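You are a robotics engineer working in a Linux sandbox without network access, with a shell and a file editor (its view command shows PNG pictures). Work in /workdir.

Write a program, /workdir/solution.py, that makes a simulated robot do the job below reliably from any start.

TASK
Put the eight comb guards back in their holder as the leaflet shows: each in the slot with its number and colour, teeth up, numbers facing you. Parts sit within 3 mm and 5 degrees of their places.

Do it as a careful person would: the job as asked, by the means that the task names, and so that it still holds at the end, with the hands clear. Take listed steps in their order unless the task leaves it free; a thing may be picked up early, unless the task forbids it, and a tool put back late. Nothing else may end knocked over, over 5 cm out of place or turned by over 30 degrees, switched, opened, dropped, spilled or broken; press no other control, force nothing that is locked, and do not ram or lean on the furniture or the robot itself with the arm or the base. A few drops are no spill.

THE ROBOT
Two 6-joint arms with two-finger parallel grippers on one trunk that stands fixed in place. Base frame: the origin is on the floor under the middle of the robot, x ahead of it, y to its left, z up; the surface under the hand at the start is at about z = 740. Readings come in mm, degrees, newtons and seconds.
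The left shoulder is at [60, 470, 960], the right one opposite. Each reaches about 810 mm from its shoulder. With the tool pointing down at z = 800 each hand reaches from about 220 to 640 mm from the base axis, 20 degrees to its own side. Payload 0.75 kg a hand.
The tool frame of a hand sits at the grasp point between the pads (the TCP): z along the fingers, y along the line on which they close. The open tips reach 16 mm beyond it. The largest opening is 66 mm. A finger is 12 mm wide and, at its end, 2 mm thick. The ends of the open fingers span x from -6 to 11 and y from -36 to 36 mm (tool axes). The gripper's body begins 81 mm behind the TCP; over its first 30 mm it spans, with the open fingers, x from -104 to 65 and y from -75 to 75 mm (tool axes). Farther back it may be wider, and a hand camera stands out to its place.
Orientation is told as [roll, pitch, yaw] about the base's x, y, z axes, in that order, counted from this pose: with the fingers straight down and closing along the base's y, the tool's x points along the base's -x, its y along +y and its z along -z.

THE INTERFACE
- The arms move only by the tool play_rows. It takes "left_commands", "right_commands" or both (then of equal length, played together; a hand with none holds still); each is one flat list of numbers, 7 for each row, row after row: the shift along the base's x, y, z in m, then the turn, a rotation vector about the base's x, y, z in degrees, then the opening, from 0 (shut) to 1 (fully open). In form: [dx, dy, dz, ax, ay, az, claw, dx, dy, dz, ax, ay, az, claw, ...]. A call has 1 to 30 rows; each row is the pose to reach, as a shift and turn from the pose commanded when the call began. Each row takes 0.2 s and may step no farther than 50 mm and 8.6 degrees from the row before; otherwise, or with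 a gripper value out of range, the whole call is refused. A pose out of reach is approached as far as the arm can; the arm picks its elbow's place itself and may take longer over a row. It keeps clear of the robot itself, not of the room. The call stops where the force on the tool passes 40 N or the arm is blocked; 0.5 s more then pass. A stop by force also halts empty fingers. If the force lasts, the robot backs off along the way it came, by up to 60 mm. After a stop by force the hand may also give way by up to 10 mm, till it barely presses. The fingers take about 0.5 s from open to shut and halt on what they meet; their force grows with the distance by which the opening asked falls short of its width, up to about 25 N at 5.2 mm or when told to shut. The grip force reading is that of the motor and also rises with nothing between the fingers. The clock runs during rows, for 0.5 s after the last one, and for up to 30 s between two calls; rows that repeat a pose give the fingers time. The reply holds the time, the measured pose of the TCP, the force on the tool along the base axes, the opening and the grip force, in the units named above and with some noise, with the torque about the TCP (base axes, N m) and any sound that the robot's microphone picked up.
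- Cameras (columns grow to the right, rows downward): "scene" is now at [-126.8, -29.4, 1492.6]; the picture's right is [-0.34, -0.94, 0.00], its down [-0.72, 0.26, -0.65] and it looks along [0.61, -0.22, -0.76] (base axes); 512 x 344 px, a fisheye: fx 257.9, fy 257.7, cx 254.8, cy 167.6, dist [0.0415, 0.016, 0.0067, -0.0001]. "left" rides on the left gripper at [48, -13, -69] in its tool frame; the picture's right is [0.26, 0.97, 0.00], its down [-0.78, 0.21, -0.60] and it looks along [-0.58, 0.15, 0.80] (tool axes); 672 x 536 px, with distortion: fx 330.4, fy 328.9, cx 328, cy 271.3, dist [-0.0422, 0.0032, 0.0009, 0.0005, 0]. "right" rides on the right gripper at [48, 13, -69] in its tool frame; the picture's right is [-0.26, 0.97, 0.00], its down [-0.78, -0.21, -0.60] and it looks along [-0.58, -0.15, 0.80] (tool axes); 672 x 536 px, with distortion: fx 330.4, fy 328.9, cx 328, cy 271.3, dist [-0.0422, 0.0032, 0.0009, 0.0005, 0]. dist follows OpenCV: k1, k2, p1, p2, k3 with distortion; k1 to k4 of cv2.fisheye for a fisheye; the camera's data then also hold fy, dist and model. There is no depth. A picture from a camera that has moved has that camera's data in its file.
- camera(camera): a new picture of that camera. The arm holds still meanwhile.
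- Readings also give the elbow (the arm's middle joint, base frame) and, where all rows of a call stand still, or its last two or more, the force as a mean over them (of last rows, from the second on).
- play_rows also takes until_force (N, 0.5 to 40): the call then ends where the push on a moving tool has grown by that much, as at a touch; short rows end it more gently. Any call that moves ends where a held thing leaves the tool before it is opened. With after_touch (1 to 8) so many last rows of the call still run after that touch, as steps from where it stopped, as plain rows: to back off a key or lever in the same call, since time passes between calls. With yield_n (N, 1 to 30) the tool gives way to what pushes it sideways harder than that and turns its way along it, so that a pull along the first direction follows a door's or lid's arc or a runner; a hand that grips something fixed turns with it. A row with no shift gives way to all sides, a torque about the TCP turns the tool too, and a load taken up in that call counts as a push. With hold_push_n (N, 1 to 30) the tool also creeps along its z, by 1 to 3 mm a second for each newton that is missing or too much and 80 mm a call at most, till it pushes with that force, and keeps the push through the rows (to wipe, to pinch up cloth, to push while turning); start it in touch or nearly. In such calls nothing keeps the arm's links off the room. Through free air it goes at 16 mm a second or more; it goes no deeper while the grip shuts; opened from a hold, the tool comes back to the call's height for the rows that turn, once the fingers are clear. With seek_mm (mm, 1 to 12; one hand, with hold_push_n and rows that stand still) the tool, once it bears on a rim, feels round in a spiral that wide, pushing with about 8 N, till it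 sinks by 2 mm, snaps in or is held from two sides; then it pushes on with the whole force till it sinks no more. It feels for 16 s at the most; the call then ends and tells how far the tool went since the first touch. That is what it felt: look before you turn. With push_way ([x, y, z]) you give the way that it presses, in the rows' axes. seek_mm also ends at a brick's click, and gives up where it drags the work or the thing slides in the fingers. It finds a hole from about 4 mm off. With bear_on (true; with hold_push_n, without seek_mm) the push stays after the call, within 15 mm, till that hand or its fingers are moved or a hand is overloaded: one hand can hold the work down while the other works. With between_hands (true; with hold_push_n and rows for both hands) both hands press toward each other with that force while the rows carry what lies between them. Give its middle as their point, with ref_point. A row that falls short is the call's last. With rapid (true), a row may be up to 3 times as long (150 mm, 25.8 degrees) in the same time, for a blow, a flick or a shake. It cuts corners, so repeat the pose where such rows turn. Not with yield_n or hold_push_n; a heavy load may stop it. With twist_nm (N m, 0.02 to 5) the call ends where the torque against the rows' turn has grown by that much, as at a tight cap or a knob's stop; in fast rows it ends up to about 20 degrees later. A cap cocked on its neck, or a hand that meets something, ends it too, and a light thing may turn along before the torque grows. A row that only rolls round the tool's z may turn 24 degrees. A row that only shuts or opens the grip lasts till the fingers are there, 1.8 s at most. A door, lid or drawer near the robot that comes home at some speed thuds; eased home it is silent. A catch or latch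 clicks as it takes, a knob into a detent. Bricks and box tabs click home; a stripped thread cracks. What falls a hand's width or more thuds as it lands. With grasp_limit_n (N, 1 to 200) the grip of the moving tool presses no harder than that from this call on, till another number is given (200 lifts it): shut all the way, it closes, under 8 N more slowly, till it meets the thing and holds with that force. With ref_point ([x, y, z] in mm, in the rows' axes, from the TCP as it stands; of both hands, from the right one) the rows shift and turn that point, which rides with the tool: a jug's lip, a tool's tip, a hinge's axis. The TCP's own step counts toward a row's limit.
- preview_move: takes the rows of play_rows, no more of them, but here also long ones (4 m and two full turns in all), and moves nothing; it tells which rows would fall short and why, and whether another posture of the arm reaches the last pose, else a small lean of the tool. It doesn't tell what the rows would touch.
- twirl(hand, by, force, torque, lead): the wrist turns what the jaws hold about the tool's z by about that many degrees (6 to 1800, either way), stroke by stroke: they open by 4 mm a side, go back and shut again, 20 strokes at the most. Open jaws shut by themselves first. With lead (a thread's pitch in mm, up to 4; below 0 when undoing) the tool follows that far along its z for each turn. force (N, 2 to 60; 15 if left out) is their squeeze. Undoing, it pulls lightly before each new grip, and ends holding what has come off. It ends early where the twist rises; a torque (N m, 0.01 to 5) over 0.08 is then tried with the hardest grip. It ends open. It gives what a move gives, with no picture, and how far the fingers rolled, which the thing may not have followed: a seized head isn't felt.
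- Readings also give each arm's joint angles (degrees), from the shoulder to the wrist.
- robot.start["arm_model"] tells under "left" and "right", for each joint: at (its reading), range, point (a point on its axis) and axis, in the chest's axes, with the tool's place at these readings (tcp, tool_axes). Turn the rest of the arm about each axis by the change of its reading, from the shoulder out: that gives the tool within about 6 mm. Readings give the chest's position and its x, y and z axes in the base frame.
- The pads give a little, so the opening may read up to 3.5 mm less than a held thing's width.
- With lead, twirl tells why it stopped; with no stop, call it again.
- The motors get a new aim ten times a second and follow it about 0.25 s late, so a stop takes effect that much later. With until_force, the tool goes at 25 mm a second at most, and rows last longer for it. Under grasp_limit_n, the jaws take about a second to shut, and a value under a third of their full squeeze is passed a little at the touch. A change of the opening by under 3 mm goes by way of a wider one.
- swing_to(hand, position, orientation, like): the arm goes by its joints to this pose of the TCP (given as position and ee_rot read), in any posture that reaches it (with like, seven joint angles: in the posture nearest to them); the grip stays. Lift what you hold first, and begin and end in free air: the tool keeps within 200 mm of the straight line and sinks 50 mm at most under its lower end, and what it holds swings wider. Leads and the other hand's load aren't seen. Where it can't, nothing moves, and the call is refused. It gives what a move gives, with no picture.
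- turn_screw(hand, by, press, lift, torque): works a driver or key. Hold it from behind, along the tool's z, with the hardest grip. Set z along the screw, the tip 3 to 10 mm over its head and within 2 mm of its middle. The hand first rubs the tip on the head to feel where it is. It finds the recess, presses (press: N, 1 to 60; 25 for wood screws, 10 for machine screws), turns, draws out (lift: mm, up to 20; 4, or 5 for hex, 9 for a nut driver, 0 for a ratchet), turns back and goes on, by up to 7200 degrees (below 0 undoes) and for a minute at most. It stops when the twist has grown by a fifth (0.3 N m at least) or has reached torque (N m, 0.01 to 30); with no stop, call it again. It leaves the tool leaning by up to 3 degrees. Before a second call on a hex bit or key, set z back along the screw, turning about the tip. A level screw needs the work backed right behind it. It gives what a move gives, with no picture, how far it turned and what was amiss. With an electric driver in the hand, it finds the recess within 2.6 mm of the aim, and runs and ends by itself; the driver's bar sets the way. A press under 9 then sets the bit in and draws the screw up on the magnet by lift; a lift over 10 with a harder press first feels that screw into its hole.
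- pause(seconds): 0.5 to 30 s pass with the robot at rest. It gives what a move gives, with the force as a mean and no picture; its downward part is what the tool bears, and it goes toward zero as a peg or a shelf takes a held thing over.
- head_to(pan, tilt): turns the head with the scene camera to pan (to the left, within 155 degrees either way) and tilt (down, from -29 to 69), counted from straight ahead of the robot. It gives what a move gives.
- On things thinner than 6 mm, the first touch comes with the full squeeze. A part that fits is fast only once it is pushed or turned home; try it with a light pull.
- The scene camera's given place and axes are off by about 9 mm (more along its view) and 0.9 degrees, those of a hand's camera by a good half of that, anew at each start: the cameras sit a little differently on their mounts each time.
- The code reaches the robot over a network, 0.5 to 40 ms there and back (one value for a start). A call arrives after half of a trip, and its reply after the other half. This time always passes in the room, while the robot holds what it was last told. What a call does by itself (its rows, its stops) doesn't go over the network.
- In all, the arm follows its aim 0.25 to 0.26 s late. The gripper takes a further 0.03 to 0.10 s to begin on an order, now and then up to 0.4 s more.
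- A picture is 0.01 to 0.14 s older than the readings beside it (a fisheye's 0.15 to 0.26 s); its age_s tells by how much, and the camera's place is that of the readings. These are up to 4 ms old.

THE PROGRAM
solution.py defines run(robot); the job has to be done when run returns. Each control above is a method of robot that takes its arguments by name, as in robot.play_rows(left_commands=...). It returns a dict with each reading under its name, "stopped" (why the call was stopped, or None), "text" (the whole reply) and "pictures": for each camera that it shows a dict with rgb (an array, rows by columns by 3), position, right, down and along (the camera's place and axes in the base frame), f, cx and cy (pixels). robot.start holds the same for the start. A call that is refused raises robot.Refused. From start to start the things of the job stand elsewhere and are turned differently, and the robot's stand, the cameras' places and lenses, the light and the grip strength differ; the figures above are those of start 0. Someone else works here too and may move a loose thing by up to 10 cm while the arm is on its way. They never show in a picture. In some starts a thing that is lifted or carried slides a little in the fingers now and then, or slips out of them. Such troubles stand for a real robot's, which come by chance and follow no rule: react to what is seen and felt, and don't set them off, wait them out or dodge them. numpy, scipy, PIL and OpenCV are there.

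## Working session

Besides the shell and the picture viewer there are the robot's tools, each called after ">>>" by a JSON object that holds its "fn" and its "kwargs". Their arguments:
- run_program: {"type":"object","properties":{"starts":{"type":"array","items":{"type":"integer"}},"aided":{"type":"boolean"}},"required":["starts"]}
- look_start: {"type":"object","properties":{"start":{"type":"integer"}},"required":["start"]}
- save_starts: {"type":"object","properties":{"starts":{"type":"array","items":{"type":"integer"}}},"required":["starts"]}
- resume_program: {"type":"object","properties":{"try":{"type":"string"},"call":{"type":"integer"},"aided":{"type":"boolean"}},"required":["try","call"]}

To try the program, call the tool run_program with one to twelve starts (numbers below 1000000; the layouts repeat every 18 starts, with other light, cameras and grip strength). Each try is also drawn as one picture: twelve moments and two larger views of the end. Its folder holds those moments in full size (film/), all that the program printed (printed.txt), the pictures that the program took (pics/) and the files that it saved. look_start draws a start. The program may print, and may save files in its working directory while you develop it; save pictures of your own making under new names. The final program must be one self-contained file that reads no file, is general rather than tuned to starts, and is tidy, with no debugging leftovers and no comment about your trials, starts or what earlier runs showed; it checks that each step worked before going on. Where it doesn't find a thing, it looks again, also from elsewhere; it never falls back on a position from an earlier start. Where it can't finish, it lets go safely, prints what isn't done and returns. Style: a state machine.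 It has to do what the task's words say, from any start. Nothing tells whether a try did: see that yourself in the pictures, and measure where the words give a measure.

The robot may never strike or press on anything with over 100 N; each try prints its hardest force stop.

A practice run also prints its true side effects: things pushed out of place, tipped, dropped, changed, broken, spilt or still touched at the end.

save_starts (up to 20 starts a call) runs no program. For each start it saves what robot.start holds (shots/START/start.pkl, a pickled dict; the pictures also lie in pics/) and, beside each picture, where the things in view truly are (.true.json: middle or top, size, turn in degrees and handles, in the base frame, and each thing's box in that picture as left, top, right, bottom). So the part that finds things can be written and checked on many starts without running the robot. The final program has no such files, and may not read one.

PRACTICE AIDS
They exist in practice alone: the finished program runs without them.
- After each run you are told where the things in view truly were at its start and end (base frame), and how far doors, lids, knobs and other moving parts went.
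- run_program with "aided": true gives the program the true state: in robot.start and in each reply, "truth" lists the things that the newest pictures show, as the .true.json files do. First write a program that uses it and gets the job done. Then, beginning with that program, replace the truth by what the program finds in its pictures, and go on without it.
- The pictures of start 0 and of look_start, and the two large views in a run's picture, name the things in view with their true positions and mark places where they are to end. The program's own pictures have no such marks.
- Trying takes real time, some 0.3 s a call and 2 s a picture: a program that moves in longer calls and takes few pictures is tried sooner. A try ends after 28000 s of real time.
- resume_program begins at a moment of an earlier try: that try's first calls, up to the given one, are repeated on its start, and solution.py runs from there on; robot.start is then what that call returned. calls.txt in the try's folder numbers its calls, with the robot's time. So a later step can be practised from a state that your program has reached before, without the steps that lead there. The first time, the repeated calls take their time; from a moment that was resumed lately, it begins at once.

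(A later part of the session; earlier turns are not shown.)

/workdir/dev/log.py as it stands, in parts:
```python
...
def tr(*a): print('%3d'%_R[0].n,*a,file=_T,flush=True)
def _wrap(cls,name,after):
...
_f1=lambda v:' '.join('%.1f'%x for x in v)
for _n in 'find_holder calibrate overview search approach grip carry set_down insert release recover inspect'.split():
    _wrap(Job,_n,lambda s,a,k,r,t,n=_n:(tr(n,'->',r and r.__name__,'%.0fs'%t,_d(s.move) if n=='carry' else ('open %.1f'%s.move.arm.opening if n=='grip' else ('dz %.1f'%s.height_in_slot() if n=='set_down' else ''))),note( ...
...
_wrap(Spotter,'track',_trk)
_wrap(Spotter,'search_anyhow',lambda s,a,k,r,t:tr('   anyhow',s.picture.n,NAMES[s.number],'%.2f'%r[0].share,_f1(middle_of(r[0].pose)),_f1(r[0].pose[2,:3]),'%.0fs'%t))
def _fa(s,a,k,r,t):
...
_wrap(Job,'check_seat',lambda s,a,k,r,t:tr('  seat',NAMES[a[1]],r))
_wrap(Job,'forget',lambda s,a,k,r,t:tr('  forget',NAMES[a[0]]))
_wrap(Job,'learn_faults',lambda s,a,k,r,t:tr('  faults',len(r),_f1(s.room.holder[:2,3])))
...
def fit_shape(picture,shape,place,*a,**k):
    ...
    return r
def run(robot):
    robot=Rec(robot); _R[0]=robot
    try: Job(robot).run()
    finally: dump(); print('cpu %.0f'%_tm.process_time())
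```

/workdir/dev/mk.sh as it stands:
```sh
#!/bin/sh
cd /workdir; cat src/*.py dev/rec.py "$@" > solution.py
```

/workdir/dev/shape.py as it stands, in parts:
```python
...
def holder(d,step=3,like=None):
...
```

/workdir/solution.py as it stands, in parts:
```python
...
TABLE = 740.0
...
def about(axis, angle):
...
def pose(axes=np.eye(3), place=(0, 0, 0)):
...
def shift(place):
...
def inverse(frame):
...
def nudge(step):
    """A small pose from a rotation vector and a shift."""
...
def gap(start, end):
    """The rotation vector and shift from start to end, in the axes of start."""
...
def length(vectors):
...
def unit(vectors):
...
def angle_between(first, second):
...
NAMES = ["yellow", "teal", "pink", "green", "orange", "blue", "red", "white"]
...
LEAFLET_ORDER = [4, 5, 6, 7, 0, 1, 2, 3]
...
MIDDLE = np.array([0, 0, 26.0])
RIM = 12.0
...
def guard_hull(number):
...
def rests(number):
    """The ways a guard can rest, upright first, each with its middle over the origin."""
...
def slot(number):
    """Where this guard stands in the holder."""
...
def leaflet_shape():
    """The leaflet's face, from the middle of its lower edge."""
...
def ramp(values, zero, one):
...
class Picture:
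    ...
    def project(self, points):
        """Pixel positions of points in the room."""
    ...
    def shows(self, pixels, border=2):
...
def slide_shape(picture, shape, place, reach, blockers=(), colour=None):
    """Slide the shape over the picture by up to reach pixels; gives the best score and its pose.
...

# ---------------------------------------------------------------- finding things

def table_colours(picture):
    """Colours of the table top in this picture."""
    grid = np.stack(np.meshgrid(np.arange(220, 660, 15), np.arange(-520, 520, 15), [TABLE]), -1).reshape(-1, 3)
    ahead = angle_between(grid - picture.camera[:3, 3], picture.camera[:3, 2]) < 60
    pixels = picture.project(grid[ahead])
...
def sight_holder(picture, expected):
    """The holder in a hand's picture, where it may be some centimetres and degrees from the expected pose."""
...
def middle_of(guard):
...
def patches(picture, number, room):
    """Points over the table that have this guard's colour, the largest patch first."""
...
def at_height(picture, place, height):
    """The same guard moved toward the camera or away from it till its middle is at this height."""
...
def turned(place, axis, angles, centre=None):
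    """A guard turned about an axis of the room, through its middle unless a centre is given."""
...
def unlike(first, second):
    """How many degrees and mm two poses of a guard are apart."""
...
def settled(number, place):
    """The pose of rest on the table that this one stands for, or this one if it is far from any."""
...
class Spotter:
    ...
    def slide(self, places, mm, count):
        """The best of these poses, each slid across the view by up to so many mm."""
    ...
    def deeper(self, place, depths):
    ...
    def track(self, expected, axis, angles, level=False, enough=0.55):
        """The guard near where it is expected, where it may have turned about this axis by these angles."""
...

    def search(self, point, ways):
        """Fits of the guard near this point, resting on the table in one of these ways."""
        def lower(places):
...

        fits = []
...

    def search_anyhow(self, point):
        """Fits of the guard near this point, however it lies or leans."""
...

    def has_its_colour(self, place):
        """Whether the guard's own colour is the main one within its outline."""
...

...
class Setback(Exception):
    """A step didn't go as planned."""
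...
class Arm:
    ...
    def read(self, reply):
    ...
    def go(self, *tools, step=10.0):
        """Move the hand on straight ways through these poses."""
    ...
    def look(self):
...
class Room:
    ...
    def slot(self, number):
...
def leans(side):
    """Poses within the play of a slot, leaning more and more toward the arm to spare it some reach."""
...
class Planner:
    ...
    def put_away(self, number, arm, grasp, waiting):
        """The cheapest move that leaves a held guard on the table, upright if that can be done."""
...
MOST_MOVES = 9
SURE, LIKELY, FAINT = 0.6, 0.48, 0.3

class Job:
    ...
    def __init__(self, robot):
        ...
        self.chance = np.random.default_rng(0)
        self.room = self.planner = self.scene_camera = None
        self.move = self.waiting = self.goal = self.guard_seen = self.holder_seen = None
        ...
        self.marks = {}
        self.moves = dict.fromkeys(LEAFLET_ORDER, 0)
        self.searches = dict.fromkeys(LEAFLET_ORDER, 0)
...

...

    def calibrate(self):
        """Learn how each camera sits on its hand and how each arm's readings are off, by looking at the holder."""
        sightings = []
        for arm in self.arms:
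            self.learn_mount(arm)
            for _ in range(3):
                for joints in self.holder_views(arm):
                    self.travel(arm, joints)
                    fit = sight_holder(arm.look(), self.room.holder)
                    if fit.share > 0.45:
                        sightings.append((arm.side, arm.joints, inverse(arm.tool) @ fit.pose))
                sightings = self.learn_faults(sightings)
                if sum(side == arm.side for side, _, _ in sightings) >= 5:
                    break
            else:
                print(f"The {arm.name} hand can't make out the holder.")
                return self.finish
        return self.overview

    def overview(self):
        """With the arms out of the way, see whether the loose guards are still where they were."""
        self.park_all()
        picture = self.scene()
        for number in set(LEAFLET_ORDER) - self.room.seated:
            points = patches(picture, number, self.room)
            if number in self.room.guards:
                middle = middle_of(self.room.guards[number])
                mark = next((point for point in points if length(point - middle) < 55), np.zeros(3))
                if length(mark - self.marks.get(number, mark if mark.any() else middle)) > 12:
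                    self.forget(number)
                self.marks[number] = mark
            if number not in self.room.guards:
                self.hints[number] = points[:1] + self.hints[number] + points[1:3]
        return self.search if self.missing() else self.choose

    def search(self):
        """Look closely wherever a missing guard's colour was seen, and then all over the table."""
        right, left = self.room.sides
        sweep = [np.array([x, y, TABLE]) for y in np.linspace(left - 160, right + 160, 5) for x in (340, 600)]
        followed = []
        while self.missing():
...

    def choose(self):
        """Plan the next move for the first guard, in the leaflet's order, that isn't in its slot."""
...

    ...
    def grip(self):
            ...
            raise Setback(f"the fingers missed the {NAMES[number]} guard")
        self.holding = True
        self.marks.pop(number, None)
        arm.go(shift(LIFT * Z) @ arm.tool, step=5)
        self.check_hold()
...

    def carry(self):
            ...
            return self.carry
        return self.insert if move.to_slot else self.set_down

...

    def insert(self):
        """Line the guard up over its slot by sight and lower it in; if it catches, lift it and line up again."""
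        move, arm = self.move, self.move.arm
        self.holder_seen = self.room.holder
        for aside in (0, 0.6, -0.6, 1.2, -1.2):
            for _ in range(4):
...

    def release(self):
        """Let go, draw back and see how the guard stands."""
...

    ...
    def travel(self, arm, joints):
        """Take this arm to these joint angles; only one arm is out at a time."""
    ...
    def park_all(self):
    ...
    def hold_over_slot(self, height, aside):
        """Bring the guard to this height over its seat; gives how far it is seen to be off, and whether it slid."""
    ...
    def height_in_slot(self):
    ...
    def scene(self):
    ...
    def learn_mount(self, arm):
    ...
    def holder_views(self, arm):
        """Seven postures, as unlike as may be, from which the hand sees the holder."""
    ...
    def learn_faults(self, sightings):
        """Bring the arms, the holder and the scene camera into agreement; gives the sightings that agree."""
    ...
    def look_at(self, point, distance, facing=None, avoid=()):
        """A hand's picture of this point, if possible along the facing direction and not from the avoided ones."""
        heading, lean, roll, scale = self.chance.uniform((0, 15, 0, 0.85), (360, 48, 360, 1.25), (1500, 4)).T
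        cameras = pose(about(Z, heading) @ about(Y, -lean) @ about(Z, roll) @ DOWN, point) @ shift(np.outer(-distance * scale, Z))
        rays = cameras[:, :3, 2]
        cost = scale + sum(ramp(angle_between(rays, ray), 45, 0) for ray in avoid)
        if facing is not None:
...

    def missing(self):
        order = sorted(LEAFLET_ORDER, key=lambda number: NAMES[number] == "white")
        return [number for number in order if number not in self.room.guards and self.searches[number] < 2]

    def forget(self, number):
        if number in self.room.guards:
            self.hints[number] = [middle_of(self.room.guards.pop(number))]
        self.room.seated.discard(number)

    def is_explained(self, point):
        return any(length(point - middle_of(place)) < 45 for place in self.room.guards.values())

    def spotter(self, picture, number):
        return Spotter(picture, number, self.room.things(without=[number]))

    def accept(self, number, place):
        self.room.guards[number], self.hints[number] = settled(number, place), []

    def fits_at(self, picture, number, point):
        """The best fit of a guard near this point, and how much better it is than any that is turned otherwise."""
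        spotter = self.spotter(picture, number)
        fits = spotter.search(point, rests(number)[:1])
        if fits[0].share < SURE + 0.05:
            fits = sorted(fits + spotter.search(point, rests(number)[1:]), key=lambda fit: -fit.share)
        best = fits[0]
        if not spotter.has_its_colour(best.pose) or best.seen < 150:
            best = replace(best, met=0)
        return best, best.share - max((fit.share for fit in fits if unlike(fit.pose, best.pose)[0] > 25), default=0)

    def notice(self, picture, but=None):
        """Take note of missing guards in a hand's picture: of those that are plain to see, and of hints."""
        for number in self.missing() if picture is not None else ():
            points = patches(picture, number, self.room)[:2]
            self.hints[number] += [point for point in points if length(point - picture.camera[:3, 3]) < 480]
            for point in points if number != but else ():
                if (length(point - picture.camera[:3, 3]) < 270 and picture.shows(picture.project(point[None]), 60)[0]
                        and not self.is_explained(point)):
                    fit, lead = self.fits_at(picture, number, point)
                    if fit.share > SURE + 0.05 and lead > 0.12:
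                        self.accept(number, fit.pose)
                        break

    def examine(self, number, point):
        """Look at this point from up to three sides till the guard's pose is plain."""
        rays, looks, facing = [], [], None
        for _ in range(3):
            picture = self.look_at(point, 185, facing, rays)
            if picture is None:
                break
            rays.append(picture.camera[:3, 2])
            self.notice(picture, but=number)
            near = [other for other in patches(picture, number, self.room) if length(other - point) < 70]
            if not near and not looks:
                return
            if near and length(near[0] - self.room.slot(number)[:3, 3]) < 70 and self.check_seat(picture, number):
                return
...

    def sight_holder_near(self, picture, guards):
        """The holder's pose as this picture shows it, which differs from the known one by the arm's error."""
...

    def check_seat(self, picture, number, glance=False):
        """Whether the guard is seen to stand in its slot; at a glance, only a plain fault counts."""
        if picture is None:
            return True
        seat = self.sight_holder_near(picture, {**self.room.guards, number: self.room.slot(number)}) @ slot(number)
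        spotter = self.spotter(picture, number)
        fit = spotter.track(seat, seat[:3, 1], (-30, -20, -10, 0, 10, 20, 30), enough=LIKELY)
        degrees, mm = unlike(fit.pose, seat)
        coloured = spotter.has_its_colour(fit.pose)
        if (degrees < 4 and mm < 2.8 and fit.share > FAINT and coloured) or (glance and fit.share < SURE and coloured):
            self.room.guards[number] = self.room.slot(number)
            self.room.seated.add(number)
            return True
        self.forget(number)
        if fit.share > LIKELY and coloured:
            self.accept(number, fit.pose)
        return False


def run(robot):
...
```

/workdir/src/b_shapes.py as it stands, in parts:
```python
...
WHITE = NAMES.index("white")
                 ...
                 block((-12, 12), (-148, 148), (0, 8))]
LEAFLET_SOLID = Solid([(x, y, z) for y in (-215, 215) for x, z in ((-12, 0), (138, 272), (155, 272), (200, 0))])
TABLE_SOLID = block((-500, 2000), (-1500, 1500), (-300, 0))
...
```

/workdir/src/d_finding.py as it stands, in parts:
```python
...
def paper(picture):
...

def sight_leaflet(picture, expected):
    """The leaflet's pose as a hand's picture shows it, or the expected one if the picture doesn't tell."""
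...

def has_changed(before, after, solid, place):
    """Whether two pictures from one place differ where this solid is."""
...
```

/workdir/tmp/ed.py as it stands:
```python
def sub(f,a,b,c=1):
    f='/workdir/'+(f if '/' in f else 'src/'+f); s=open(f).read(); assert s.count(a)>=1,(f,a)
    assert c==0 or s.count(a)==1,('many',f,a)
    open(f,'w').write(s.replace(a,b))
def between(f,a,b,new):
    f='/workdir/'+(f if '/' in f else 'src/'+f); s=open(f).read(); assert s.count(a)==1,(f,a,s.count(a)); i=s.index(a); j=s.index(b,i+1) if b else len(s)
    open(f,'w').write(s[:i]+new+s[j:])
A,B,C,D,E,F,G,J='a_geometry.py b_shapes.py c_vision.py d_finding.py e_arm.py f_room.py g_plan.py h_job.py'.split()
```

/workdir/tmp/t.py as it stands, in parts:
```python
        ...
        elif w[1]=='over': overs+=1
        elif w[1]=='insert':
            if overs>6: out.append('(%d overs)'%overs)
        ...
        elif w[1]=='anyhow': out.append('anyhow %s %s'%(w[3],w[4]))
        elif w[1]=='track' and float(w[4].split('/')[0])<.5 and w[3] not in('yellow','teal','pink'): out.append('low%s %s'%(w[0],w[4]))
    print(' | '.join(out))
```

```bash
cd /workdir; python - <<'E'
import sys; sys.path.insert(0,'tmp')
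from ed import *
sub(B,'((-12, 0), (138, 272), (155, 272), (200, 0))','((-14, 0), (137, 272), (155, 272), (195, 0))')
between(D,'def sight_leaflet(','def has_changed','''def sight_leaflet(pictures, expected):
    """The leaflet's pose, as the median of what the hands' pictures show."""
    shape, offsets = leaflet_shape(), []
    for picture in pictures:
        place = slide_shape(picture, shape, expected, 35, colour=paper(picture))[1]
        fits = [fit_shape(picture, shape, start, (20, 12, 8, 5, 3, 3), (2, 12), level=True)
                for start in (expected, shift((place - expected)[:3, 3] * (1, 1, 0)) @ expected)]
        best = max(fits, key=lambda fit: fit.share)
        if best.share > 0.5 and best.seen > 25:
            offsets.append(gap(expected, best.pose) * (0, 0, 1, 1, 1, 0))
    return expected @ nudge(np.median(offsets, 0)) if len(offsets) > 2 else expected


''')
sub(J,'SURE, LIKELY, FAINT = 0.6, 0.48, 0.3','SURE, LIKELY, FAINT = 0.62, 0.42, 0.3\nASIDES = 0, 0.6, -0.6, 1.2, -1.2')
between(J,'        self.room = self.planner = self.scene_camera = None','        self.moves = dict','''        self.room = self.planner = self.scene_camera = self.last_scene = None
        self.move = self.waiting = self.goal = self.guard_seen = self.holder_seen = None
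        self.holding = False
        self.catches = 0
        self.hints = {number: [] for number in LEAFLET_ORDER}
        self.guesses = {number: [] for number in LEAFLET_ORDER}
        self.handled = set()
''')
between(J,'    def calibrate(self):','    def choose(self):','''    def calibrate(self):
        """Learn how each camera sits on its hand and how each arm's readings are off, by looking at the holder."""
        sightings, views = [], []
        for arm in self.arms:
            self.learn_mount(arm)
            for _ in range(3):
                for joints in self.holder_views(arm):
                    self.travel(arm, joints)
                    picture = arm.look()
                    fit = sight_holder(picture, self.room.holder)
                    if fit.share > LIKELY:
                        sightings.append((arm.side, arm.joints, inverse(arm.tool) @ fit.pose))
                        views.append((picture, inverse(fit.pose) @ picture.camera))
                sightings = self.learn_faults(sightings)
                if sum(side == arm.side for side, _, _ in sightings) >= 5:
                    break
            else:
                print(f"The {arm.name} hand can't make out the holder.")
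                return self.finish
        for picture, camera in views:
            picture.camera = self.room.holder @ camera
        self.room.leaflet = sight_leaflet([picture for picture, _ in views], self.room.leaflet)
        return self.overview

    def overview(self):
        """With the arms out of the way, see whether the loose guards are still where they were."""
        self.park_all()
        picture = self.scene()
        for number in self.room.loose - self.handled:
            if has_changed(self.last_scene, picture, guard_hull(number), self.room.guards[number]):
                self.forget(number)
        self.last_scene, self.handled = picture, set()
        for number in self.missing():
            self.hints[number] += patches(picture, number, self.room)[:3]
        return self.search if self.missing() else self.choose

    def search(self):
        """Look closely wherever a missing guard was or its colour was seen, and then all over the table."""
        right, left = self.room.sides
        sweep = [np.array([x, y, TABLE]) for y in np.linspace(left - 160, right + 160, 5) for x in (340, 600)]
        sweep.sort(key=lambda point: -length(point - self.room.leaflet[:3, 3]))
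        followed = []
        while self.missing():
            leads = self.leads(followed)
            if leads and len(followed) < 30:
                followed.append(leads[0])
                self.examine(*leads[0])
            elif sweep:
                self.notice(self.look_at(sweep.pop(), 290))
            else:
                for number in self.missing():
                    self.searches[number] += 1
                    self.hints[number] = []
                return self.overview
        return self.choose

''')
sub(J,'''        self.holding = True
        self.marks.pop(number, None)
''','''        self.holding, self.catches = True, 0
        self.handled.add(number)
''')
sub(J,'return self.insert if move.to_slot else self.set_down','self.holder_seen = self.room.holder\n        return self.line_up if move.to_slot else self.set_down')
between(J,'    def insert(self):','    def release(self):','''    def line_up(self):
        """Hold the guard just over its slot and correct by sight."""
        for _ in range(3):
            error, slid = self.hold_over_slot(RIM + 4, ASIDES[self.catches])
            if slid:
                return self.back_out
            if (np.abs(error) < (1.5, 1.5, 1.2, 0.9, 1.6, 4)).all():
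                break
        return self.lower

    def lower(self):
        """Lower the guard to its seat by sight, unless it catches on the rim."""
        height, halts = RIM + 4, 0
        for _ in range(5):
            goal, aside = (RIM - 6, ASIDES[self.catches]) if height > RIM - 1.5 else (0, 0)
            error, slid = self.hold_over_slot(goal, aside)
            height = goal + error[5]
            halts += height > RIM - 1.5
            if slid or halts > 1 or length(error[:3]) > 3.5:
                break
            if height < 2:
                return self.release
        return self.back_out

    def back_out(self):
        """Lift the guard clear of the slot, to try again a little to the side or with another grasp."""
        move, arm = self.move, self.move.arm
        self.catches += 1
        lifted = shift(max(RIM + 8 - self.height_in_slot(), 0) * Z) @ arm.tool
        arm.go(lifted, lifted @ shift(-30 * Z), step=5)
        if self.catches < len(ASIDES):
            return self.carry
        self.move = self.planner.put_away(move.number, arm, move.grasp, self.waiting)
        raise Setback(f"the {NAMES[move.number]} guard won't go into its slot")

''')
sub(J,'''heading, lean, roll, scale = self.chance.uniform((0, 15, 0, 0.85), (360, 48, 360, 1.25), (1500, 4)).T''','''heading, lean, roll, scale = self.chance.uniform((0, 10, 0, 0.85), (360, 50, 360, 1.25), (1500, 4)).T''')
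sub(J,'cost = scale + sum(ramp(angle_between(rays, ray), 45, 0) for ray in avoid)','cost = scale + ramp(lean, 32, 0) + sum(ramp(angle_between(rays, ray), 45, 0) for ray in avoid)')
between(J,'    def missing(self):','    def is_explained(','''    def missing(self):
        return [number for number in LEAFLET_ORDER if number not in self.room.guards and self.searches[number] < 2]

    def forget(self, number):
        if number in self.room.guards:
            self.hints[number] = 2 * [middle_of(self.room.guards.pop(number))]
        self.room.seated.discard(number)

    def leads(self, followed):
        """The guards' numbers and the points at which to look for them, the most hopeful first."""
        def doubt(lead):
            number, point = lead
            return self.is_explained(point), number == WHITE, -sum(length(point - other) < 40 for other in self.hints[number])

        return sorted([(number, point) for number in self.missing() for point in self.hints[number]
                       if not any(other == number and length(point - done) < 35 for other, done in followed)], key=doubt)

''')
between(J,'    def accept(self, number, place):','    def sight_holder_near(','''    def accept(self, number, place):
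        self.room.guards[number], self.hints[number], self.guesses[number] = settled(number, place), [], []

    def fits_at(self, picture, number, point):
        """The best fit of a resting guard near this point, and how much better it is than any that is turned otherwise."""
        spotter = self.spotter(picture, number)
        fits = spotter.search(point, rests(number)[:1])
        if fits[0].share < SURE:
            fits = sorted(fits + spotter.search(point, rests(number)[1:]), key=lambda fit: -fit.share)
        return fits[0], fits[0].share - max((fit.share for fit in fits if unlike(fit.pose, fits[0].pose)[0] > 25), default=0)

    def believes(self, picture, number, fit, lead=0.0):
        """Accept a fit that is plain, or a likely one that agrees with one from another direction."""
        if fit.share < LIKELY or fit.seen < 150 or not self.spotter(picture, number).has_its_colour(fit.pose):
            return False
        ray = middle_of(fit.pose) - picture.camera[:3, 3]
        agreed = any(angle_between(ray, other_ray) > 20 and max(unlike(fit.pose, other)) < 8
                     for other, other_ray in self.guesses[number])
        self.guesses[number].append((fit.pose, ray))
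        if agreed or (fit.share > SURE and lead > 0.08):
            self.accept(number, fit.pose)
        return number in self.room.guards

    def notice(self, picture, but=None):
        """Take note of missing guards in a hand's picture: of those that are plain to see, and of hints."""
        for number in self.missing() if picture is not None else ():
            points = patches(picture, number, self.room)[:2]
            self.hints[number] += [point for point in points if length(point - picture.camera[:3, 3]) < 480]
            for point in points if number != but else ():
                if (length(point - picture.camera[:3, 3]) < 270 and picture.shows(picture.project(point[None]), 60)[0]
                        and not self.is_explained(point) and self.believes(picture, number, *self.fits_at(picture, number, point))):
                    break

    def examine(self, number, point):
        """Look at this point from up to four sides till the guard's pose is plain."""
        rays, facing = [], None
        for _ in range(4):
            picture = self.look_at(point, 185, facing, rays)
            if picture is None:
                return
            rays.append(picture.camera[:3, 2])
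            self.notice(picture, but=number)
            near = [other for other in patches(picture, number, self.room) if length(other - point) < 70]
            if not near and number != WHITE and len(rays) == 1:
                return
            point = near[0] if near else point
            if length(point - self.room.slot(number)[:3, 3]) < 70 and self.check_seat(picture, number):
                return
            fit, lead = self.fits_at(picture, number, point)
            if self.believes(picture, number, fit, lead) or (fit.share < FAINT and (not near or self.is_explained(point))):
                return
            if fit.share < SURE - 0.1 and near and len(rays) > 1:
                fit = max([fit, self.spotter(picture, number).search_anyhow(point, self.guesses[number])], key=lambda fit: fit.share)
                if self.believes(picture, number, fit):
                    return
            facing = fit.pose[:3, 0] if abs(fit.pose[2, 0]) < 0.5 and fit.share > LIKELY else None

    def sight_guard(self, picture, number, expected):
        """The pose of a guard that the hand is near; if it isn't there, that is a setback."""
        spotter = self.spotter(picture, number)
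        level = any(angle_between(expected[2, :3], rest[2, :3]) < 4 for rest in rests(number))
        fit = spotter.either_way_round(spotter.track(expected, Z, (-16, -8, 0, 8, 16), level), level)
        if not spotter.bears_out(fit):
            self.forget(number)
            self.notice(picture)
            raise Setback(f"the {NAMES[number]} guard isn't where it was")
        self.accept(number, fit.pose)
        return fit.pose

''')
between(J,'    def check_seat(self','def run(robot)','''    def check_seat(self, picture, number, glance=False):
        """Whether the guard is seen to stand in its slot; at a glance, only a plain fault counts."""
        if picture is None:
            return True
        seat = self.sight_holder_near(picture, {**self.room.guards, number: self.room.slot(number)}) @ slot(number)
        spotter = self.spotter(picture, number)
        fit = spotter.either_way_round(spotter.track(seat, seat[:3, 1], (-30, -20, -10, 0, 10, 20, 30), enough=LIKELY))
        degrees, mm = unlike(fit.pose, seat)
        in_place = degrees < 4 and mm < 2.8 and spotter.bears_out(fit)
        if in_place or (glance and fit.share < SURE and spotter.has_its_colour(seat)):
            self.room.guards[number] = self.room.slot(number)
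            self.room.seated.add(number)
            return True
        self.forget(number)
        self.believes(picture, number, fit, lead=1)
        return False


''')
sub(D,'''    def search(self, point, ways):''','''    def either_way_round(self, fit, level=False):
        """This fit, or the one with front and back swapped if that is clearly better; small guards are nearly alike on both."""
        if self.number > 2:
            return fit
        other = self.track(fit.pose @ pose(about(Z, 180)), Z, (0,), level, enough=0)
        return other if other.share > fit.share + 0.06 else fit

    def search(self, point, ways):''')
between(D,'    def search_anyhow(','    def has_its_colour','''    def search_anyhow(self, point, guesses):
        """The best fit of the guard near this point or these earlier guesses, however it lies or leans."""
        chance = np.random.default_rng(0)
        places = pose(Rotation.from_quat(chance.normal(size=(1200, 4))).as_matrix(), point) @ shift(-MIDDLE)
        places = self.slide([at_height(self.picture, place, TABLE + chance.uniform(12, 62)) for place in places], 22, 14)
        places += [place for place, _ in guesses[-3:]]
        for spread in (9, 5, 3):
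            places = [self.slide([place] + [turned(one, unit(chance.normal(size=3)), spread * chance.normal(1.2, 0.6))
                                            for one in self.deeper(place, chance.normal(0, spread, 16))], 6, 1)[0]
                      for place in places]
        return self.fit(places, level=False)[0]

    def bears_out(self, fit):
        """Whether this fit of a guard that was expected there is good enough; a weak one needs the colour too."""
        return fit.share > LIKELY + 0.08 or (fit.share > FAINT and self.has_its_colour(fit.pose))

''')
sub(J,'SURE, LIKELY, FAINT = 0.62, 0.42, 0.3\n','')
sub(D,'# ---------------------------------------------------------------- finding things\n','# ---------------------------------------------------------------- finding things\n\n# Shares of a shape\'s edges that a picture has to bear out.\nSURE, LIKELY, FAINT = 0.62, 0.42, 0.3\n\n')
sub('dev/log.py',"set_down insert release","set_down line_up lower back_out release")
sub('dev/log.py',"'%.2f'%r[0].share,_f1(middle_of(r[0].pose)),_f1(r[0].pose[2,:3]),'%.0fs'%t))","'%.2f'%r.share,_f1(middle_of(r.pose)),_f1(r.pose[2,:3]),'%.0fs'%t))")
sub('dev/log.py',"_wrap(Job,'forget'","_wrap(Job,'believes',lambda s,a,k,r,t:r and tr('  found',NAMES[a[1]]))\n_wrap(Job,'forget'")
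sub('tmp/t.py',"w[1]=='insert'","w[1]=='release'")
sub('tmp/t.py',"<.5 and w[3] not in('yellow','teal','pink')","<.42 and w[3] not in('yellow','teal','pink')")
E
sh dev/mk.sh dev/log.py; python -c "
import ast;ast.parse(open('/workdir/solution.py').read())"; python -m pyflakes solution.py 2>&1 | head
```

```text
python3.13: No module named pyflakes
```

>>> {"fn": "run_program", "kwargs": {"starts": [58,62,66]}}

```text
start 58: the program ran to its end; ended at 833 s after 408 calls; force stops 0; side effects: none; picture: runs/021_start58/film.png
truly, at the start (base frame, mm): yellow comb guard middle [463.0, -299.0, 766.0], turned 144.0 degrees; teal comb guard middle [384.0, -147.0, 767.0], turned 40.0 degrees; pink comb guard middle [434.0, 38.0, 768.0], turned 27.0 degrees; green comb guard middle [587.0, 138.0, 769.0], turned -89.0 degrees; orange comb guard middle [440.0, 169.0, 770.0], turned 34.0 degrees; blue comb guard middle [541.0, -482.0, 771.0], turned 124.0 degrees; red comb guard middle [449.0, 102.0, 772.0], turned 149.0 degrees; white comb guard middle [492.0, -353.0, 773.0], turned 168.0 degrees
truly, at the end (base frame, mm): yellow comb guard middle [522.0, 20.0, 780.0], turned -89.0 degrees; teal comb guard middle [522.0, -40.0, 781.0], turned -90.0 degrees; pink comb guard middle [522.0, -100.0, 782.0], turned -90.0 degrees; green comb guard middle [524.0, -160.0, 783.0], turned -90.0 degrees; orange comb guard middle [590.0, 20.0, 804.0], turned -90.0 degrees; blue comb guard middle [592.0, -40.0, 805.0], turned -90.0 degrees; red comb guard middle [593.0, -100.0, 806.0], turned -90.0 degrees; white comb guard middle [594.0, -160.0, 807.0], turned -90.0 degrees
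All eight guards are in the holder.
cpu 92

start 62: the program ran to its end; ended at 944 s after 440 calls; force stops 0; side effects: none; picture: runs/021_start62/film.png
truly, at the start (base frame, mm): yellow comb guard middle [431.0, -212.0, 766.0], turned -153.0 degrees; teal comb guard middle [608.0, 94.0, 767.0], turned 144.0 degrees; pink comb guard middle [447.0, -95.0, 768.0], turned -105.0 degrees; green comb guard middle [530.0, 170.0, 769.0], turned 144.0 degrees; orange comb guard middle [630.0, -89.0, 770.0], turned -104.0 degrees; blue comb guard middle [333.0, -506.0, 771.0], turned 87.0 degrees; red comb guard middle [339.0, 69.0, 772.0], turned 135.0 degrees; white comb guard middle [614.0, -393.0, 773.0], turned 32.0 degrees
truly, at the end (base frame, mm): yellow comb guard middle [522.0, -80.0, 780.0], turned -90.0 degrees; teal comb guard middle [522.0, -140.0, 781.0], turned -90.0 degrees; pink comb guard middle [522.0, -200.0, 782.0], turned -90.0 degrees; green comb guard middle [523.0, -260.0, 783.0], turned -90.0 degrees; orange comb guard middle [590.0, -80.0, 804.0], turned -90.0 degrees; blue comb guard middle [592.0, -140.0, 805.0], turned -90.0 degrees; red comb guard middle [593.0, -200.0, 806.0], turned -90.0 degrees; white comb guard middle [595.0, -260.0, 807.0], turned -90.0 degrees; clear heater lid middle [550.0, 635.0, 794.0], turned -87.0 degrees
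All eight guards are in the holder.
cpu 103

start 66: the program ran to its end; ended at 927 s after 430 calls; force stops 0; side effects: none; picture: runs/021_start66/film.png
truly, at the start (base frame, mm): yellow comb guard middle [452.0, -345.0, 766.0], turned 69.0 degrees; teal comb guard middle [655.0, 50.0, 767.0], turned 65.0 degrees; pink comb guard middle [399.0, 61.0, 768.0], turned 95.0 degrees; green comb guard middle [407.0, 248.0, 769.0], turned -101.0 degrees; orange comb guard middle [428.0, 414.0, 770.0], turned 120.0 degrees; blue comb guard middle [581.0, -163.0, 771.0], turned 70.0 degrees; red comb guard middle [345.0, 126.0, 772.0], turned -43.0 degrees; white comb guard middle [345.0, 5.0, 773.0], turned 39.0 degrees
truly, at the end (base frame, mm): yellow comb guard middle [522.0, 120.0, 780.0], turned -90.0 degrees; teal comb guard middle [522.0, 60.0, 781.0], turned -90.0 degrees; pink comb guard middle [522.0, 0.0, 782.0], turned -90.0 degrees; green comb guard middle [523.0, -60.0, 783.0], turned -90.0 degrees; orange comb guard middle [590.0, 120.0, 804.0], turned -90.0 degrees; blue comb guard middle [591.0, 60.0, 805.0], turned -90.0 degrees; red comb guard middle [593.0, 0.0, 806.0], turned -90.0 degrees; white comb guard middle [595.0, -60.0, 807.0], turned -90.0 degrees
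All eight guards are in the holder.
cpu 96
```

>>> {"fn": "run_program", "kwargs": {"starts": [100,101,102,103,104,105,106,107,108,109,110,111]}}

```text
start 100: the program ran to its end; ended at 1063 s after 489 calls; force stops 0; side effects: none; picture: runs/022_start100/film.png
truly, at the start (base frame, mm): yellow comb guard middle [502.0, -281.0, 766.0], turned -92.0 degrees; teal comb guard middle [666.0, 267.0, 767.0], turned 138.0 degrees; pink comb guard middle [427.0, -408.0, 768.0], turned -81.0 degrees; green comb guard middle [657.0, 146.0, 769.0], turned -102.0 degrees; orange comb guard middle [321.0, 108.0, 770.0], turned 168.0 degrees; blue comb guard middle [531.0, -384.0, 771.0], turned -178.0 degrees; red comb guard middle [400.0, -18.0, 772.0], turned 156.0 degrees; white comb guard middle [530.0, -199.0, 773.0], turned 133.0 degrees
truly, at the end (base frame, mm): yellow comb guard middle [572.0, 70.0, 780.0], turned -90.0 degrees; teal comb guard middle [572.0, 10.0, 781.0], turned -90.0 degrees; pink comb guard middle [572.0, -50.0, 782.0], turned -90.0 degrees; green comb guard middle [573.0, -110.0, 783.0], turned -90.0 degrees; orange comb guard middle [640.0, 70.0, 804.0], turned -90.0 degrees; blue comb guard middle [642.0, 10.0, 805.0], turned -90.0 degrees; red comb guard middle [643.0, -50.0, 806.0], turned -90.0 degrees; white comb guard middle [645.0, -110.0, 807.0], turned -90.0 degrees
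All eight guards are in the holder.
cpu 144

start 101: the program ran to its end; ended at 896 s after 405 calls; force stops 0; side effects: none; picture: runs/022_start101/film.png
truly, at the start (base frame, mm): yellow comb guard middle [563.0, -171.0, 766.0], turned 53.0 degrees; teal comb guard middle [337.0, 31.0, 767.0], turned 100.0 degrees; pink comb guard middle [505.0, -258.0, 768.0], turned -71.0 degrees; green comb guard middle [435.0, 170.0, 769.0], turned -77.0 degrees; orange comb guard middle [420.0, 371.0, 770.0], turned -125.0 degrees; blue comb guard middle [457.0, -358.0, 771.0], turned 112.0 degrees; red comb guard middle [632.0, 74.0, 772.0], turned -100.0 degrees; white comb guard middle [459.0, -179.0, 773.0], turned 64.0 degrees
truly, at the end (base frame, mm): yellow comb guard middle [522.0, 120.0, 780.0], turned -90.0 degrees; teal comb guard middle [522.0, 60.0, 781.0], turned -90.0 degrees; pink comb guard middle [522.0, 0.0, 782.0], turned -90.0 degrees; green comb guard middle [523.0, -60.0, 783.0], turned -90.0 degrees; orange comb guard middle [590.0, 120.0, 804.0], turned -90.0 degrees; blue comb guard middle [591.0, 60.0, 805.0], turned -90.0 degrees; red comb guard middle [593.0, 0.0, 806.0], turned -90.0 degrees; white comb guard middle [595.0, -60.0, 807.0], turned -89.0 degrees
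All eight guards are in the holder.
cpu 129

start 102: the program ran to its end; ended at 987 s after 442 calls; force stops 0; side effects: none; picture: runs/022_start102/film.png
truly, at the start (base frame, mm): yellow comb guard middle [452.0, -345.0, 766.0], turned 69.0 degrees; teal comb guard middle [655.0, 50.0, 767.0], turned 65.0 degrees; pink comb guard middle [399.0, 61.0, 768.0], turned 95.0 degrees; green comb guard middle [407.0, 248.0, 769.0], turned -101.0 degrees; orange comb guard middle [428.0, 414.0, 770.0], turned 120.0 degrees; blue comb guard middle [581.0, -163.0, 771.0], turned 70.0 degrees; red comb guard middle [345.0, 126.0, 772.0], turned -43.0 degrees; white comb guard middle [345.0, 5.0, 773.0], turned 39.0 degrees
truly, at the end (base frame, mm): yellow comb guard middle [522.0, 120.0, 780.0], turned -90.0 degrees; teal comb guard middle [522.0, 60.0, 781.0], turned -90.0 degrees; pink comb guard middle [522.0, 0.0, 782.0], turned -90.0 degrees; green comb guard middle [523.0, -60.0, 783.0], turned -90.0 degrees; orange comb guard middle [590.0, 120.0, 804.0], turned -90.0 degrees; blue comb guard middle [592.0, 60.0, 805.0], turned -90.0 degrees; red comb guard middle [593.0, 0.0, 806.0], turned -90.0 degrees; white comb guard middle [595.0, -60.0, 807.0], turned -89.0 degrees
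All eight guards are in the holder.
cpu 142

start 103: the program ran to its end; ended at 890 s after 408 calls; force stops 0; side effects: none; picture: runs/022_start103/film.png
truly, at the start (base frame, mm): yellow comb guard middle [533.0, -333.0, 766.0], turned -178.0 degrees; teal comb guard middle [626.0, 202.0, 767.0], turned -135.0 degrees; pink comb guard middle [432.0, -57.0, 768.0], turned 128.0 degrees; green comb guard middle [375.0, 39.0, 769.0], turned -40.0 degrees; orange comb guard middle [541.0, 396.0, 770.0], turned 85.0 degrees; blue comb guard middle [644.0, 79.0, 771.0], turned -177.0 degrees; red comb guard middle [320.0, 312.0, 772.0], turned -3.0 degrees; white comb guard middle [277.0, -172.0, 773.0], turned 116.0 degrees; comb guard leaflet middle [789.0, 112.0, 873.0], turned -92.0 degrees
truly, at the end (base frame, mm): yellow comb guard middle [522.0, 120.0, 780.0], turned -90.0 degrees; teal comb guard middle [522.0, 60.0, 781.0], turned -90.0 degrees; pink comb guard middle [522.0, 0.0, 782.0], turned -90.0 degrees; green comb guard middle [524.0, -60.0, 783.0], turned -90.0 degrees; orange comb guard middle [590.0, 120.0, 804.0], turned -90.0 degrees; blue comb guard middle [591.0, 60.0, 805.0], turned -90.0 degrees; red comb guard middle [593.0, 0.0, 806.0], turned -90.0 degrees; white comb guard middle [595.0, -60.0, 807.0], turned -90.0 degrees
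All eight guards are in the holder.
cpu 120

start 104: the program ran to its end; ended at 925 s after 426 calls; force stops 0; side effects: none; picture: runs/022_start104/film.png
truly, at the start (base frame, mm): yellow comb guard middle [461.0, -230.0, 766.0], turned 31.0 degrees; teal comb guard middle [682.0, 360.0, 767.0], turned -90.0 degrees; pink comb guard middle [622.0, -333.0, 768.0], turned -177.0 degrees; green comb guard middle [373.0, 373.0, 769.0], turned 171.0 degrees; orange comb guard middle [645.0, 237.0, 770.0], turned 55.0 degrees; blue comb guard middle [340.0, 42.0, 771.0], turned 62.0 degrees; red comb guard middle [339.0, 159.0, 772.0], turned -166.0 degrees; white comb guard middle [380.0, -212.0, 773.0], turned 154.0 degrees; comb guard leaflet middle [766.0, -46.0, 873.0], turned -100.0 degrees
truly, at the end (base frame, mm): yellow comb guard middle [522.0, 120.0, 780.0], turned -90.0 degrees; teal comb guard middle [522.0, 60.0, 781.0], turned -90.0 degrees; pink comb guard middle [522.0, 0.0, 782.0], turned -90.0 degrees; green comb guard middle [523.0, -60.0, 783.0], turned -90.0 degrees; orange comb guard middle [590.0, 120.0, 804.0], turned -90.0 degrees; blue comb guard middle [592.0, 60.0, 805.0], turned -90.0 degrees; red comb guard middle [593.0, 0.0, 806.0], turned -90.0 degrees; white comb guard middle [595.0, -60.0, 807.0], turned -90.0 degrees
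All eight guards are in the holder.
cpu 117

start 105: the program ran to its end; ended at 892 s after 426 calls; force stops 0; side effects: none; picture: runs/022_start105/film.png
truly, at the start (base frame, mm): yellow comb guard middle [406.0, -120.0, 766.0], turned -78.0 degrees; teal comb guard middle [517.0, 312.0, 767.0], turned 68.0 degrees; pink comb guard middle [510.0, -170.0, 768.0], turned -130.0 degrees; green comb guard middle [522.0, 429.0, 769.0], turned 53.0 degrees; orange comb guard middle [385.0, 53.0, 770.0], turned 119.0 degrees; blue comb guard middle [414.0, -191.0, 771.0], turned -28.0 degrees; red comb guard middle [419.0, -16.0, 772.0], turned 74.0 degrees; white comb guard middle [455.0, -387.0, 773.0], turned 164.0 degrees
truly, at the end (base frame, mm): yellow comb guard middle [522.0, 120.0, 780.0], turned -90.0 degrees; teal comb guard middle [522.0, 60.0, 781.0], turned -90.0 degrees; pink comb guard middle [522.0, 0.0, 782.0], turned -90.0 degrees; green comb guard middle [523.0, -60.0, 783.0], turned -90.0 degrees; orange comb guard middle [590.0, 120.0, 804.0], turned -90.0 degrees; blue comb guard middle [592.0, 60.0, 805.0], turned -90.0 degrees; red comb guard middle [593.0, 0.0, 806.0], turned -90.0 degrees; white comb guard middle [595.0, -60.0, 807.0], turned -90.0 degrees
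All eight guards are in the holder.
cpu 99

start 106: the program ran to its end; ended at 923 s after 435 calls; force stops 0; side effects: none; picture: runs/022_start106/film.png
truly, at the start (base frame, mm): yellow comb guard middle [538.0, -291.0, 766.0], turned -37.0 degrees; teal comb guard middle [583.0, 500.0, 767.0], turned 84.0 degrees; pink comb guard middle [412.0, -221.0, 768.0], turned -103.0 degrees; green comb guard middle [586.0, 368.0, 769.0], turned -145.0 degrees; orange comb guard middle [389.0, 336.0, 770.0], turned 157.0 degrees; blue comb guard middle [546.0, -125.0, 771.0], turned 16.0 degrees; red comb guard middle [348.0, 63.0, 772.0], turned 1.0 degrees; white comb guard middle [422.0, -149.0, 773.0], turned 148.0 degrees
truly, at the end (base frame, mm): yellow comb guard middle [522.0, 120.0, 780.0], turned -90.0 degrees; teal comb guard middle [522.0, 60.0, 781.0], turned -90.0 degrees; pink comb guard middle [522.0, 0.0, 782.0], turned -89.0 degrees; green comb guard middle [523.0, -60.0, 783.0], turned -90.0 degrees; orange comb guard middle [590.0, 120.0, 804.0], turned -90.0 degrees; blue comb guard middle [591.0, 60.0, 805.0], turned -90.0 degrees; red comb guard middle [594.0, 0.0, 806.0], turned -90.0 degrees; white comb guard middle [595.0, -60.0, 807.0], turned -89.0 degrees
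All eight guards are in the holder.
cpu 100

start 107: the program ran to its end; ended at 830 s after 391 calls; force stops 0; side effects: none; picture: runs/022_start107/film.png
truly, at the start (base frame, mm): yellow comb guard middle [543.0, -187.0, 766.0], turned -14.0 degrees; teal comb guard middle [379.0, -74.0, 767.0], turned -148.0 degrees; pink comb guard middle [462.0, -283.0, 768.0], turned -106.0 degrees; green comb guard middle [645.0, 193.0, 769.0], turned -153.0 degrees; orange comb guard middle [438.0, 37.0, 770.0], turned 75.0 degrees; blue comb guard middle [328.0, -13.0, 771.0], turned 123.0 degrees; red comb guard middle [686.0, 343.0, 772.0], turned -139.0 degrees; white comb guard middle [448.0, -103.0, 773.0], turned 89.0 degrees
truly, at the end (base frame, mm): yellow comb guard middle [522.0, 120.0, 780.0], turned -90.0 degrees; teal comb guard middle [522.0, 60.0, 781.0], turned -90.0 degrees; pink comb guard middle [522.0, 0.0, 782.0], turned -90.0 degrees; green comb guard middle [524.0, -60.0, 783.0], turned -90.0 degrees; orange comb guard middle [590.0, 120.0, 804.0], turned -90.0 degrees; blue comb guard middle [592.0, 60.0, 805.0], turned -90.0 degrees; red comb guard middle [593.0, 0.0, 806.0], turned -90.0 degrees; white comb guard middle [595.0, -60.0, 807.0], turned -90.0 degrees
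All eight guards are in the holder.
cpu 96

start 108: the program ran to its end; ended at 895 s after 427 calls; force stops 0; side effects: none; picture: runs/022_start108/film.png
truly, at the start (base frame, mm): yellow comb guard middle [574.0, -305.0, 766.0], turned -16.0 degrees; teal comb guard middle [456.0, 78.0, 767.0], turned 6.0 degrees; pink comb guard middle [314.0, -321.0, 768.0], turned -149.0 degrees; green comb guard middle [582.0, 391.0, 769.0], turned 17.0 degrees; orange comb guard middle [620.0, 301.0, 770.0], turned -90.0 degrees; blue comb guard middle [488.0, -177.0, 771.0], turned -101.0 degrees; red comb guard middle [455.0, 407.0, 772.0], turned 67.0 degrees; white comb guard middle [385.0, 53.0, 773.0], turned -36.0 degrees
truly, at the end (base frame, mm): yellow comb guard middle [522.0, 120.0, 780.0], turned -90.0 degrees; teal comb guard middle [522.0, 60.0, 781.0], turned -90.0 degrees; pink comb guard middle [522.0, 0.0, 782.0], turned -89.0 degrees; green comb guard middle [524.0, -60.0, 783.0], turned -90.0 degrees; orange comb guard middle [590.0, 120.0, 804.0], turned -90.0 degrees; blue comb guard middle [591.0, 60.0, 805.0], turned -90.0 degrees; red comb guard middle [593.0, 0.0, 806.0], turned -90.0 degrees; white comb guard middle [595.0, -60.0, 807.0], turned -89.0 degrees
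All eight guards are in the holder.
cpu 99

start 109: the program ran to its end; ended at 919 s after 439 calls; force stops 0; side effects: none; picture: runs/022_start109/film.png
truly, at the start (base frame, mm): yellow comb guard middle [373.0, -71.0, 766.0], turned -57.0 degrees; teal comb guard middle [423.0, 54.0, 767.0], turned 57.0 degrees; pink comb guard middle [548.0, -338.0, 768.0], turned 120.0 degrees; green comb guard middle [628.0, 266.0, 769.0], turned -56.0 degrees; orange comb guard middle [728.0, 285.0, 770.0], turned -123.0 degrees; blue comb guard middle [417.0, 154.0, 771.0], turned -75.0 degrees; red comb guard middle [293.0, 113.0, 772.0], turned -154.0 degrees; white comb guard middle [509.0, -188.0, 773.0], turned 88.0 degrees
truly, at the end (base frame, mm): yellow comb guard middle [522.0, 120.0, 780.0], turned -90.0 degrees; teal comb guard middle [522.0, 60.0, 781.0], turned -90.0 degrees; pink comb guard middle [522.0, 0.0, 782.0], turned -89.0 degrees; green comb guard middle [523.0, -60.0, 783.0], turned -90.0 degrees; orange comb guard middle [590.0, 120.0, 804.0], turned -90.0 degrees; blue comb guard middle [592.0, 60.0, 805.0], turned -90.0 degrees; red comb guard middle [594.0, 0.0, 806.0], turned -90.0 degrees; white comb guard middle [595.0, -60.0, 807.0], turned -89.0 degrees
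All eight guards are in the holder.
cpu 109

start 110: the program ran to its end; ended at 947 s after 438 calls; force stops 0; side effects: none; picture: runs/022_start110/film.png
truly, at the start (base frame, mm): yellow comb guard middle [468.0, -245.0, 766.0], turned 106.0 degrees; teal comb guard middle [426.0, 15.0, 767.0], turned -156.0 degrees; pink comb guard middle [700.0, -266.0, 768.0], turned -5.0 degrees; green comb guard middle [599.0, 288.0, 769.0], turned 65.0 degrees; orange comb guard middle [450.0, 340.0, 770.0], turned 106.0 degrees; blue comb guard middle [346.0, -193.0, 771.0], turned 108.0 degrees; red comb guard middle [401.0, 136.0, 772.0], turned -33.0 degrees; white comb guard middle [362.0, -397.0, 773.0], turned 88.0 degrees
truly, at the end (base frame, mm): yellow comb guard middle [522.0, 120.0, 780.0], turned -90.0 degrees; teal comb guard middle [522.0, 60.0, 781.0], turned -90.0 degrees; pink comb guard middle [522.0, 0.0, 782.0], turned -90.0 degrees; green comb guard middle [523.0, -60.0, 783.0], turned -90.0 degrees; orange comb guard middle [590.0, 120.0, 804.0], turned -90.0 degrees; blue comb guard middle [592.0, 60.0, 805.0], turned -90.0 degrees; red comb guard middle [593.0, 0.0, 806.0], turned -90.0 degrees; white comb guard middle [595.0, -60.0, 807.0], turned -90.0 degrees
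All eight guards are in the holder.
cpu 133

start 111: the program ran to its end; ended at 852 s after 383 calls; force stops 0; side effects: none; picture: runs/022_start111/film.png
truly, at the start (base frame, mm): yellow comb guard middle [556.0, -159.0, 766.0], turned 80.0 degrees; teal comb guard middle [270.0, 197.0, 767.0], turned 104.0 degrees; pink comb guard middle [359.0, -94.0, 768.0], turned 52.0 degrees; green comb guard middle [412.0, 68.0, 769.0], turned 165.0 degrees; orange comb guard middle [497.0, 329.0, 770.0], turned 142.0 degrees; blue comb guard middle [656.0, -158.0, 771.0], turned 97.0 degrees; red comb guard middle [430.0, -43.0, 772.0], turned 151.0 degrees; white comb guard middle [416.0, -258.0, 773.0], turned -172.0 degrees
truly, at the end (base frame, mm): yellow comb guard middle [522.0, 120.0, 780.0], turned -90.0 degrees; teal comb guard middle [522.0, 60.0, 781.0], turned -90.0 degrees; pink comb guard middle [522.0, 0.0, 782.0], turned -90.0 degrees; green comb guard middle [523.0, -60.0, 783.0], turned -90.0 degrees; orange comb guard middle [590.0, 120.0, 804.0], turned -90.0 degrees; blue comb guard middle [591.0, 60.0, 805.0], turned -90.0 degrees; red comb guard middle [593.0, 0.0, 806.0], turned -89.0 degrees; white comb guard middle [595.0, -60.0, 807.0], turned -90.0 degrees
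All eight guards are in the holder.
cpu 107
```

```bash
cd /workdir; python tmp/t.py 022 | grep -v '^#' | grep -o -E '(!!.*|forget [a-z]+|anyhow [a-z]+ [0-9.]+|low[0-9]+ [0-9./]+|\([0-9]+ overs\))' | cut -c1-110 | head -60; for d in runs/022*; do echo -n "$d: "; grep -c "== choose" $d/trace.txt; done | tr '\n' ' '
```

```text
anyhow teal 0.91
anyhow teal 0.56
(7 overs)
low135 0.40/482
(7 overs)
anyhow yellow 0.46
low63 0.14/377
forget blue
(7 overs)
low121 0.41/357
(11 overs)
runs/022_start100: 16 runs/022_start101: 13 runs/022_start102: 14 runs/022_start103: 13 runs/022_start104: 14 runs/022_start105: 14 runs/022_start106: 14 runs/022_start107: 13 runs/022_start108: 14 runs/022_start109: 15 runs/022_start110: 14 runs/022_start111: 12 
```

```bash
cd /workdir; grep -l "forget blue" runs/022*/trace.txt; grep -l anyhow runs/022*/trace.txt; d=$(grep -l "forget blue" runs/022*/trace.txt); python tmp/t.py $(basename $(dirname $d)) 50 80; cat tmp/vv.py
```

```text
runs/022_start103/trace.txt
runs/022_start100/trace.txt
runs/022_start102/trace.txt
 54   faults 11 552.1 29.0
 54 calibrate -> overview 18s 
 59 overview -> search 0s 
 61    fits_at 61 red 0.29 lead 0.15 551.7 397.9 761.2 up -0.0 0.0 1.0 4.3s
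 61    fits_at 61 orange 0.67 lead 0.49 546.1 394.1 763.8 up -0.0 0.0 1.0 0.8s
 61   found orange
 63    fits_at 63 white 0.46 lead 0.01 528.6 86.3 765.0 up 0.0 1.0 -0.0 4.8s
 63    fits_at 63 white 0.56 lead 0.13 544.6 115.5 767.2 up -0.0 -1.0 0.0 4.3s
 63    fits_at 63 teal 0.51 lead 0.17 633.8 204.1 767.5 up 0.0 -0.0 1.0 4.2s
 63    holder 63 0.64/808 -0.0 0.1 -0.1 0.5 0.7 -0.0
 63    track 63 blue 0.14/377 -1.0 3.6 -0.3 7.6 7.8 1.9 0.9s
 63   forget blue
 63   seat blue False
 63    fits_at 63 blue 0.74 lead 0.38 646.6 82.4 767.4 up -0.0 0.0 1.0 0.9s
 63   found blue
 65    fits_at 65 teal 0.64 lead 0.33 629.1 200.5 765.4 up 0.0 0.0 1.0 0.9s
 65   found teal
 67    fits_at 67 red 0.77 lead 0.57 322.1 304.7 761.9 up -0.0 -0.0 1.0 1.1s
 67   found red
 71    fits_at 71 yellow 0.57 lead 0.29 532.9 -333.1 764.5 up -0.0 0.0 1.0 3.9s
 73    fits_at 73 yellow 0.61 lead 0.32 533.7 -333.0 765.0 up 0.0 0.0 1.0 3.6s
 73   found yellow
 75    fits_at 75 pink 0.55 lead 0.30 433.4 -56.6 764.3 up -0.0 0.0 1.0 4.2s
 77    fits_at 77 pink 0.70 lead 0.23 433.6 -57.1 764.8 up -0.0 0.0 1.0 0.8s
 77   found pink
 79    fits_at 79 green 0.59 lead 0.22 375.5 38.3 764.3 up 0.0 -0.0 1.0 4.3s
import sys; sys.path.insert(0,'dev')
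from lib import *
ims=[]
for a in sys.argv[1:]:
    if a[0]=='-': continue
    s,n=a.split(':'); n=int(n); R=Run(sorted(_g.glob('/workdir/runs/*_start'+s))[-1]) if 0 else Run(sorted(__import__('glob').glob('/workdir/runs/*_start'+s))[-1])
    p=R.pic(n); im=image(p,.65)
    if '-n' not in sys.argv:
      for f in R.notes('fit'):
        if f['n']==n and f['share']>0: draw(im,p,guard_shape(f['what']),f['pose'])
    if p.fisheye: im=cv2.resize(im[10:210,130:380],(672,536),interpolation=cv2.INTER_CUBIC)
    cv2.putText(im,a,(5,20),0,.7,(0,255,0),2); ims.append(im)
sheet(ims,2 if len(ims)<5 else 3)
im=cv2.imread('/workdir/tmp/t0.png'); f=.67 if len(ims)>4 else .8; cv2.imwrite('/workdir/tmp/t0.png',cv2.resize(im,None,fx=f,fy=f,interpolation=cv2.INTER_AREA))
```

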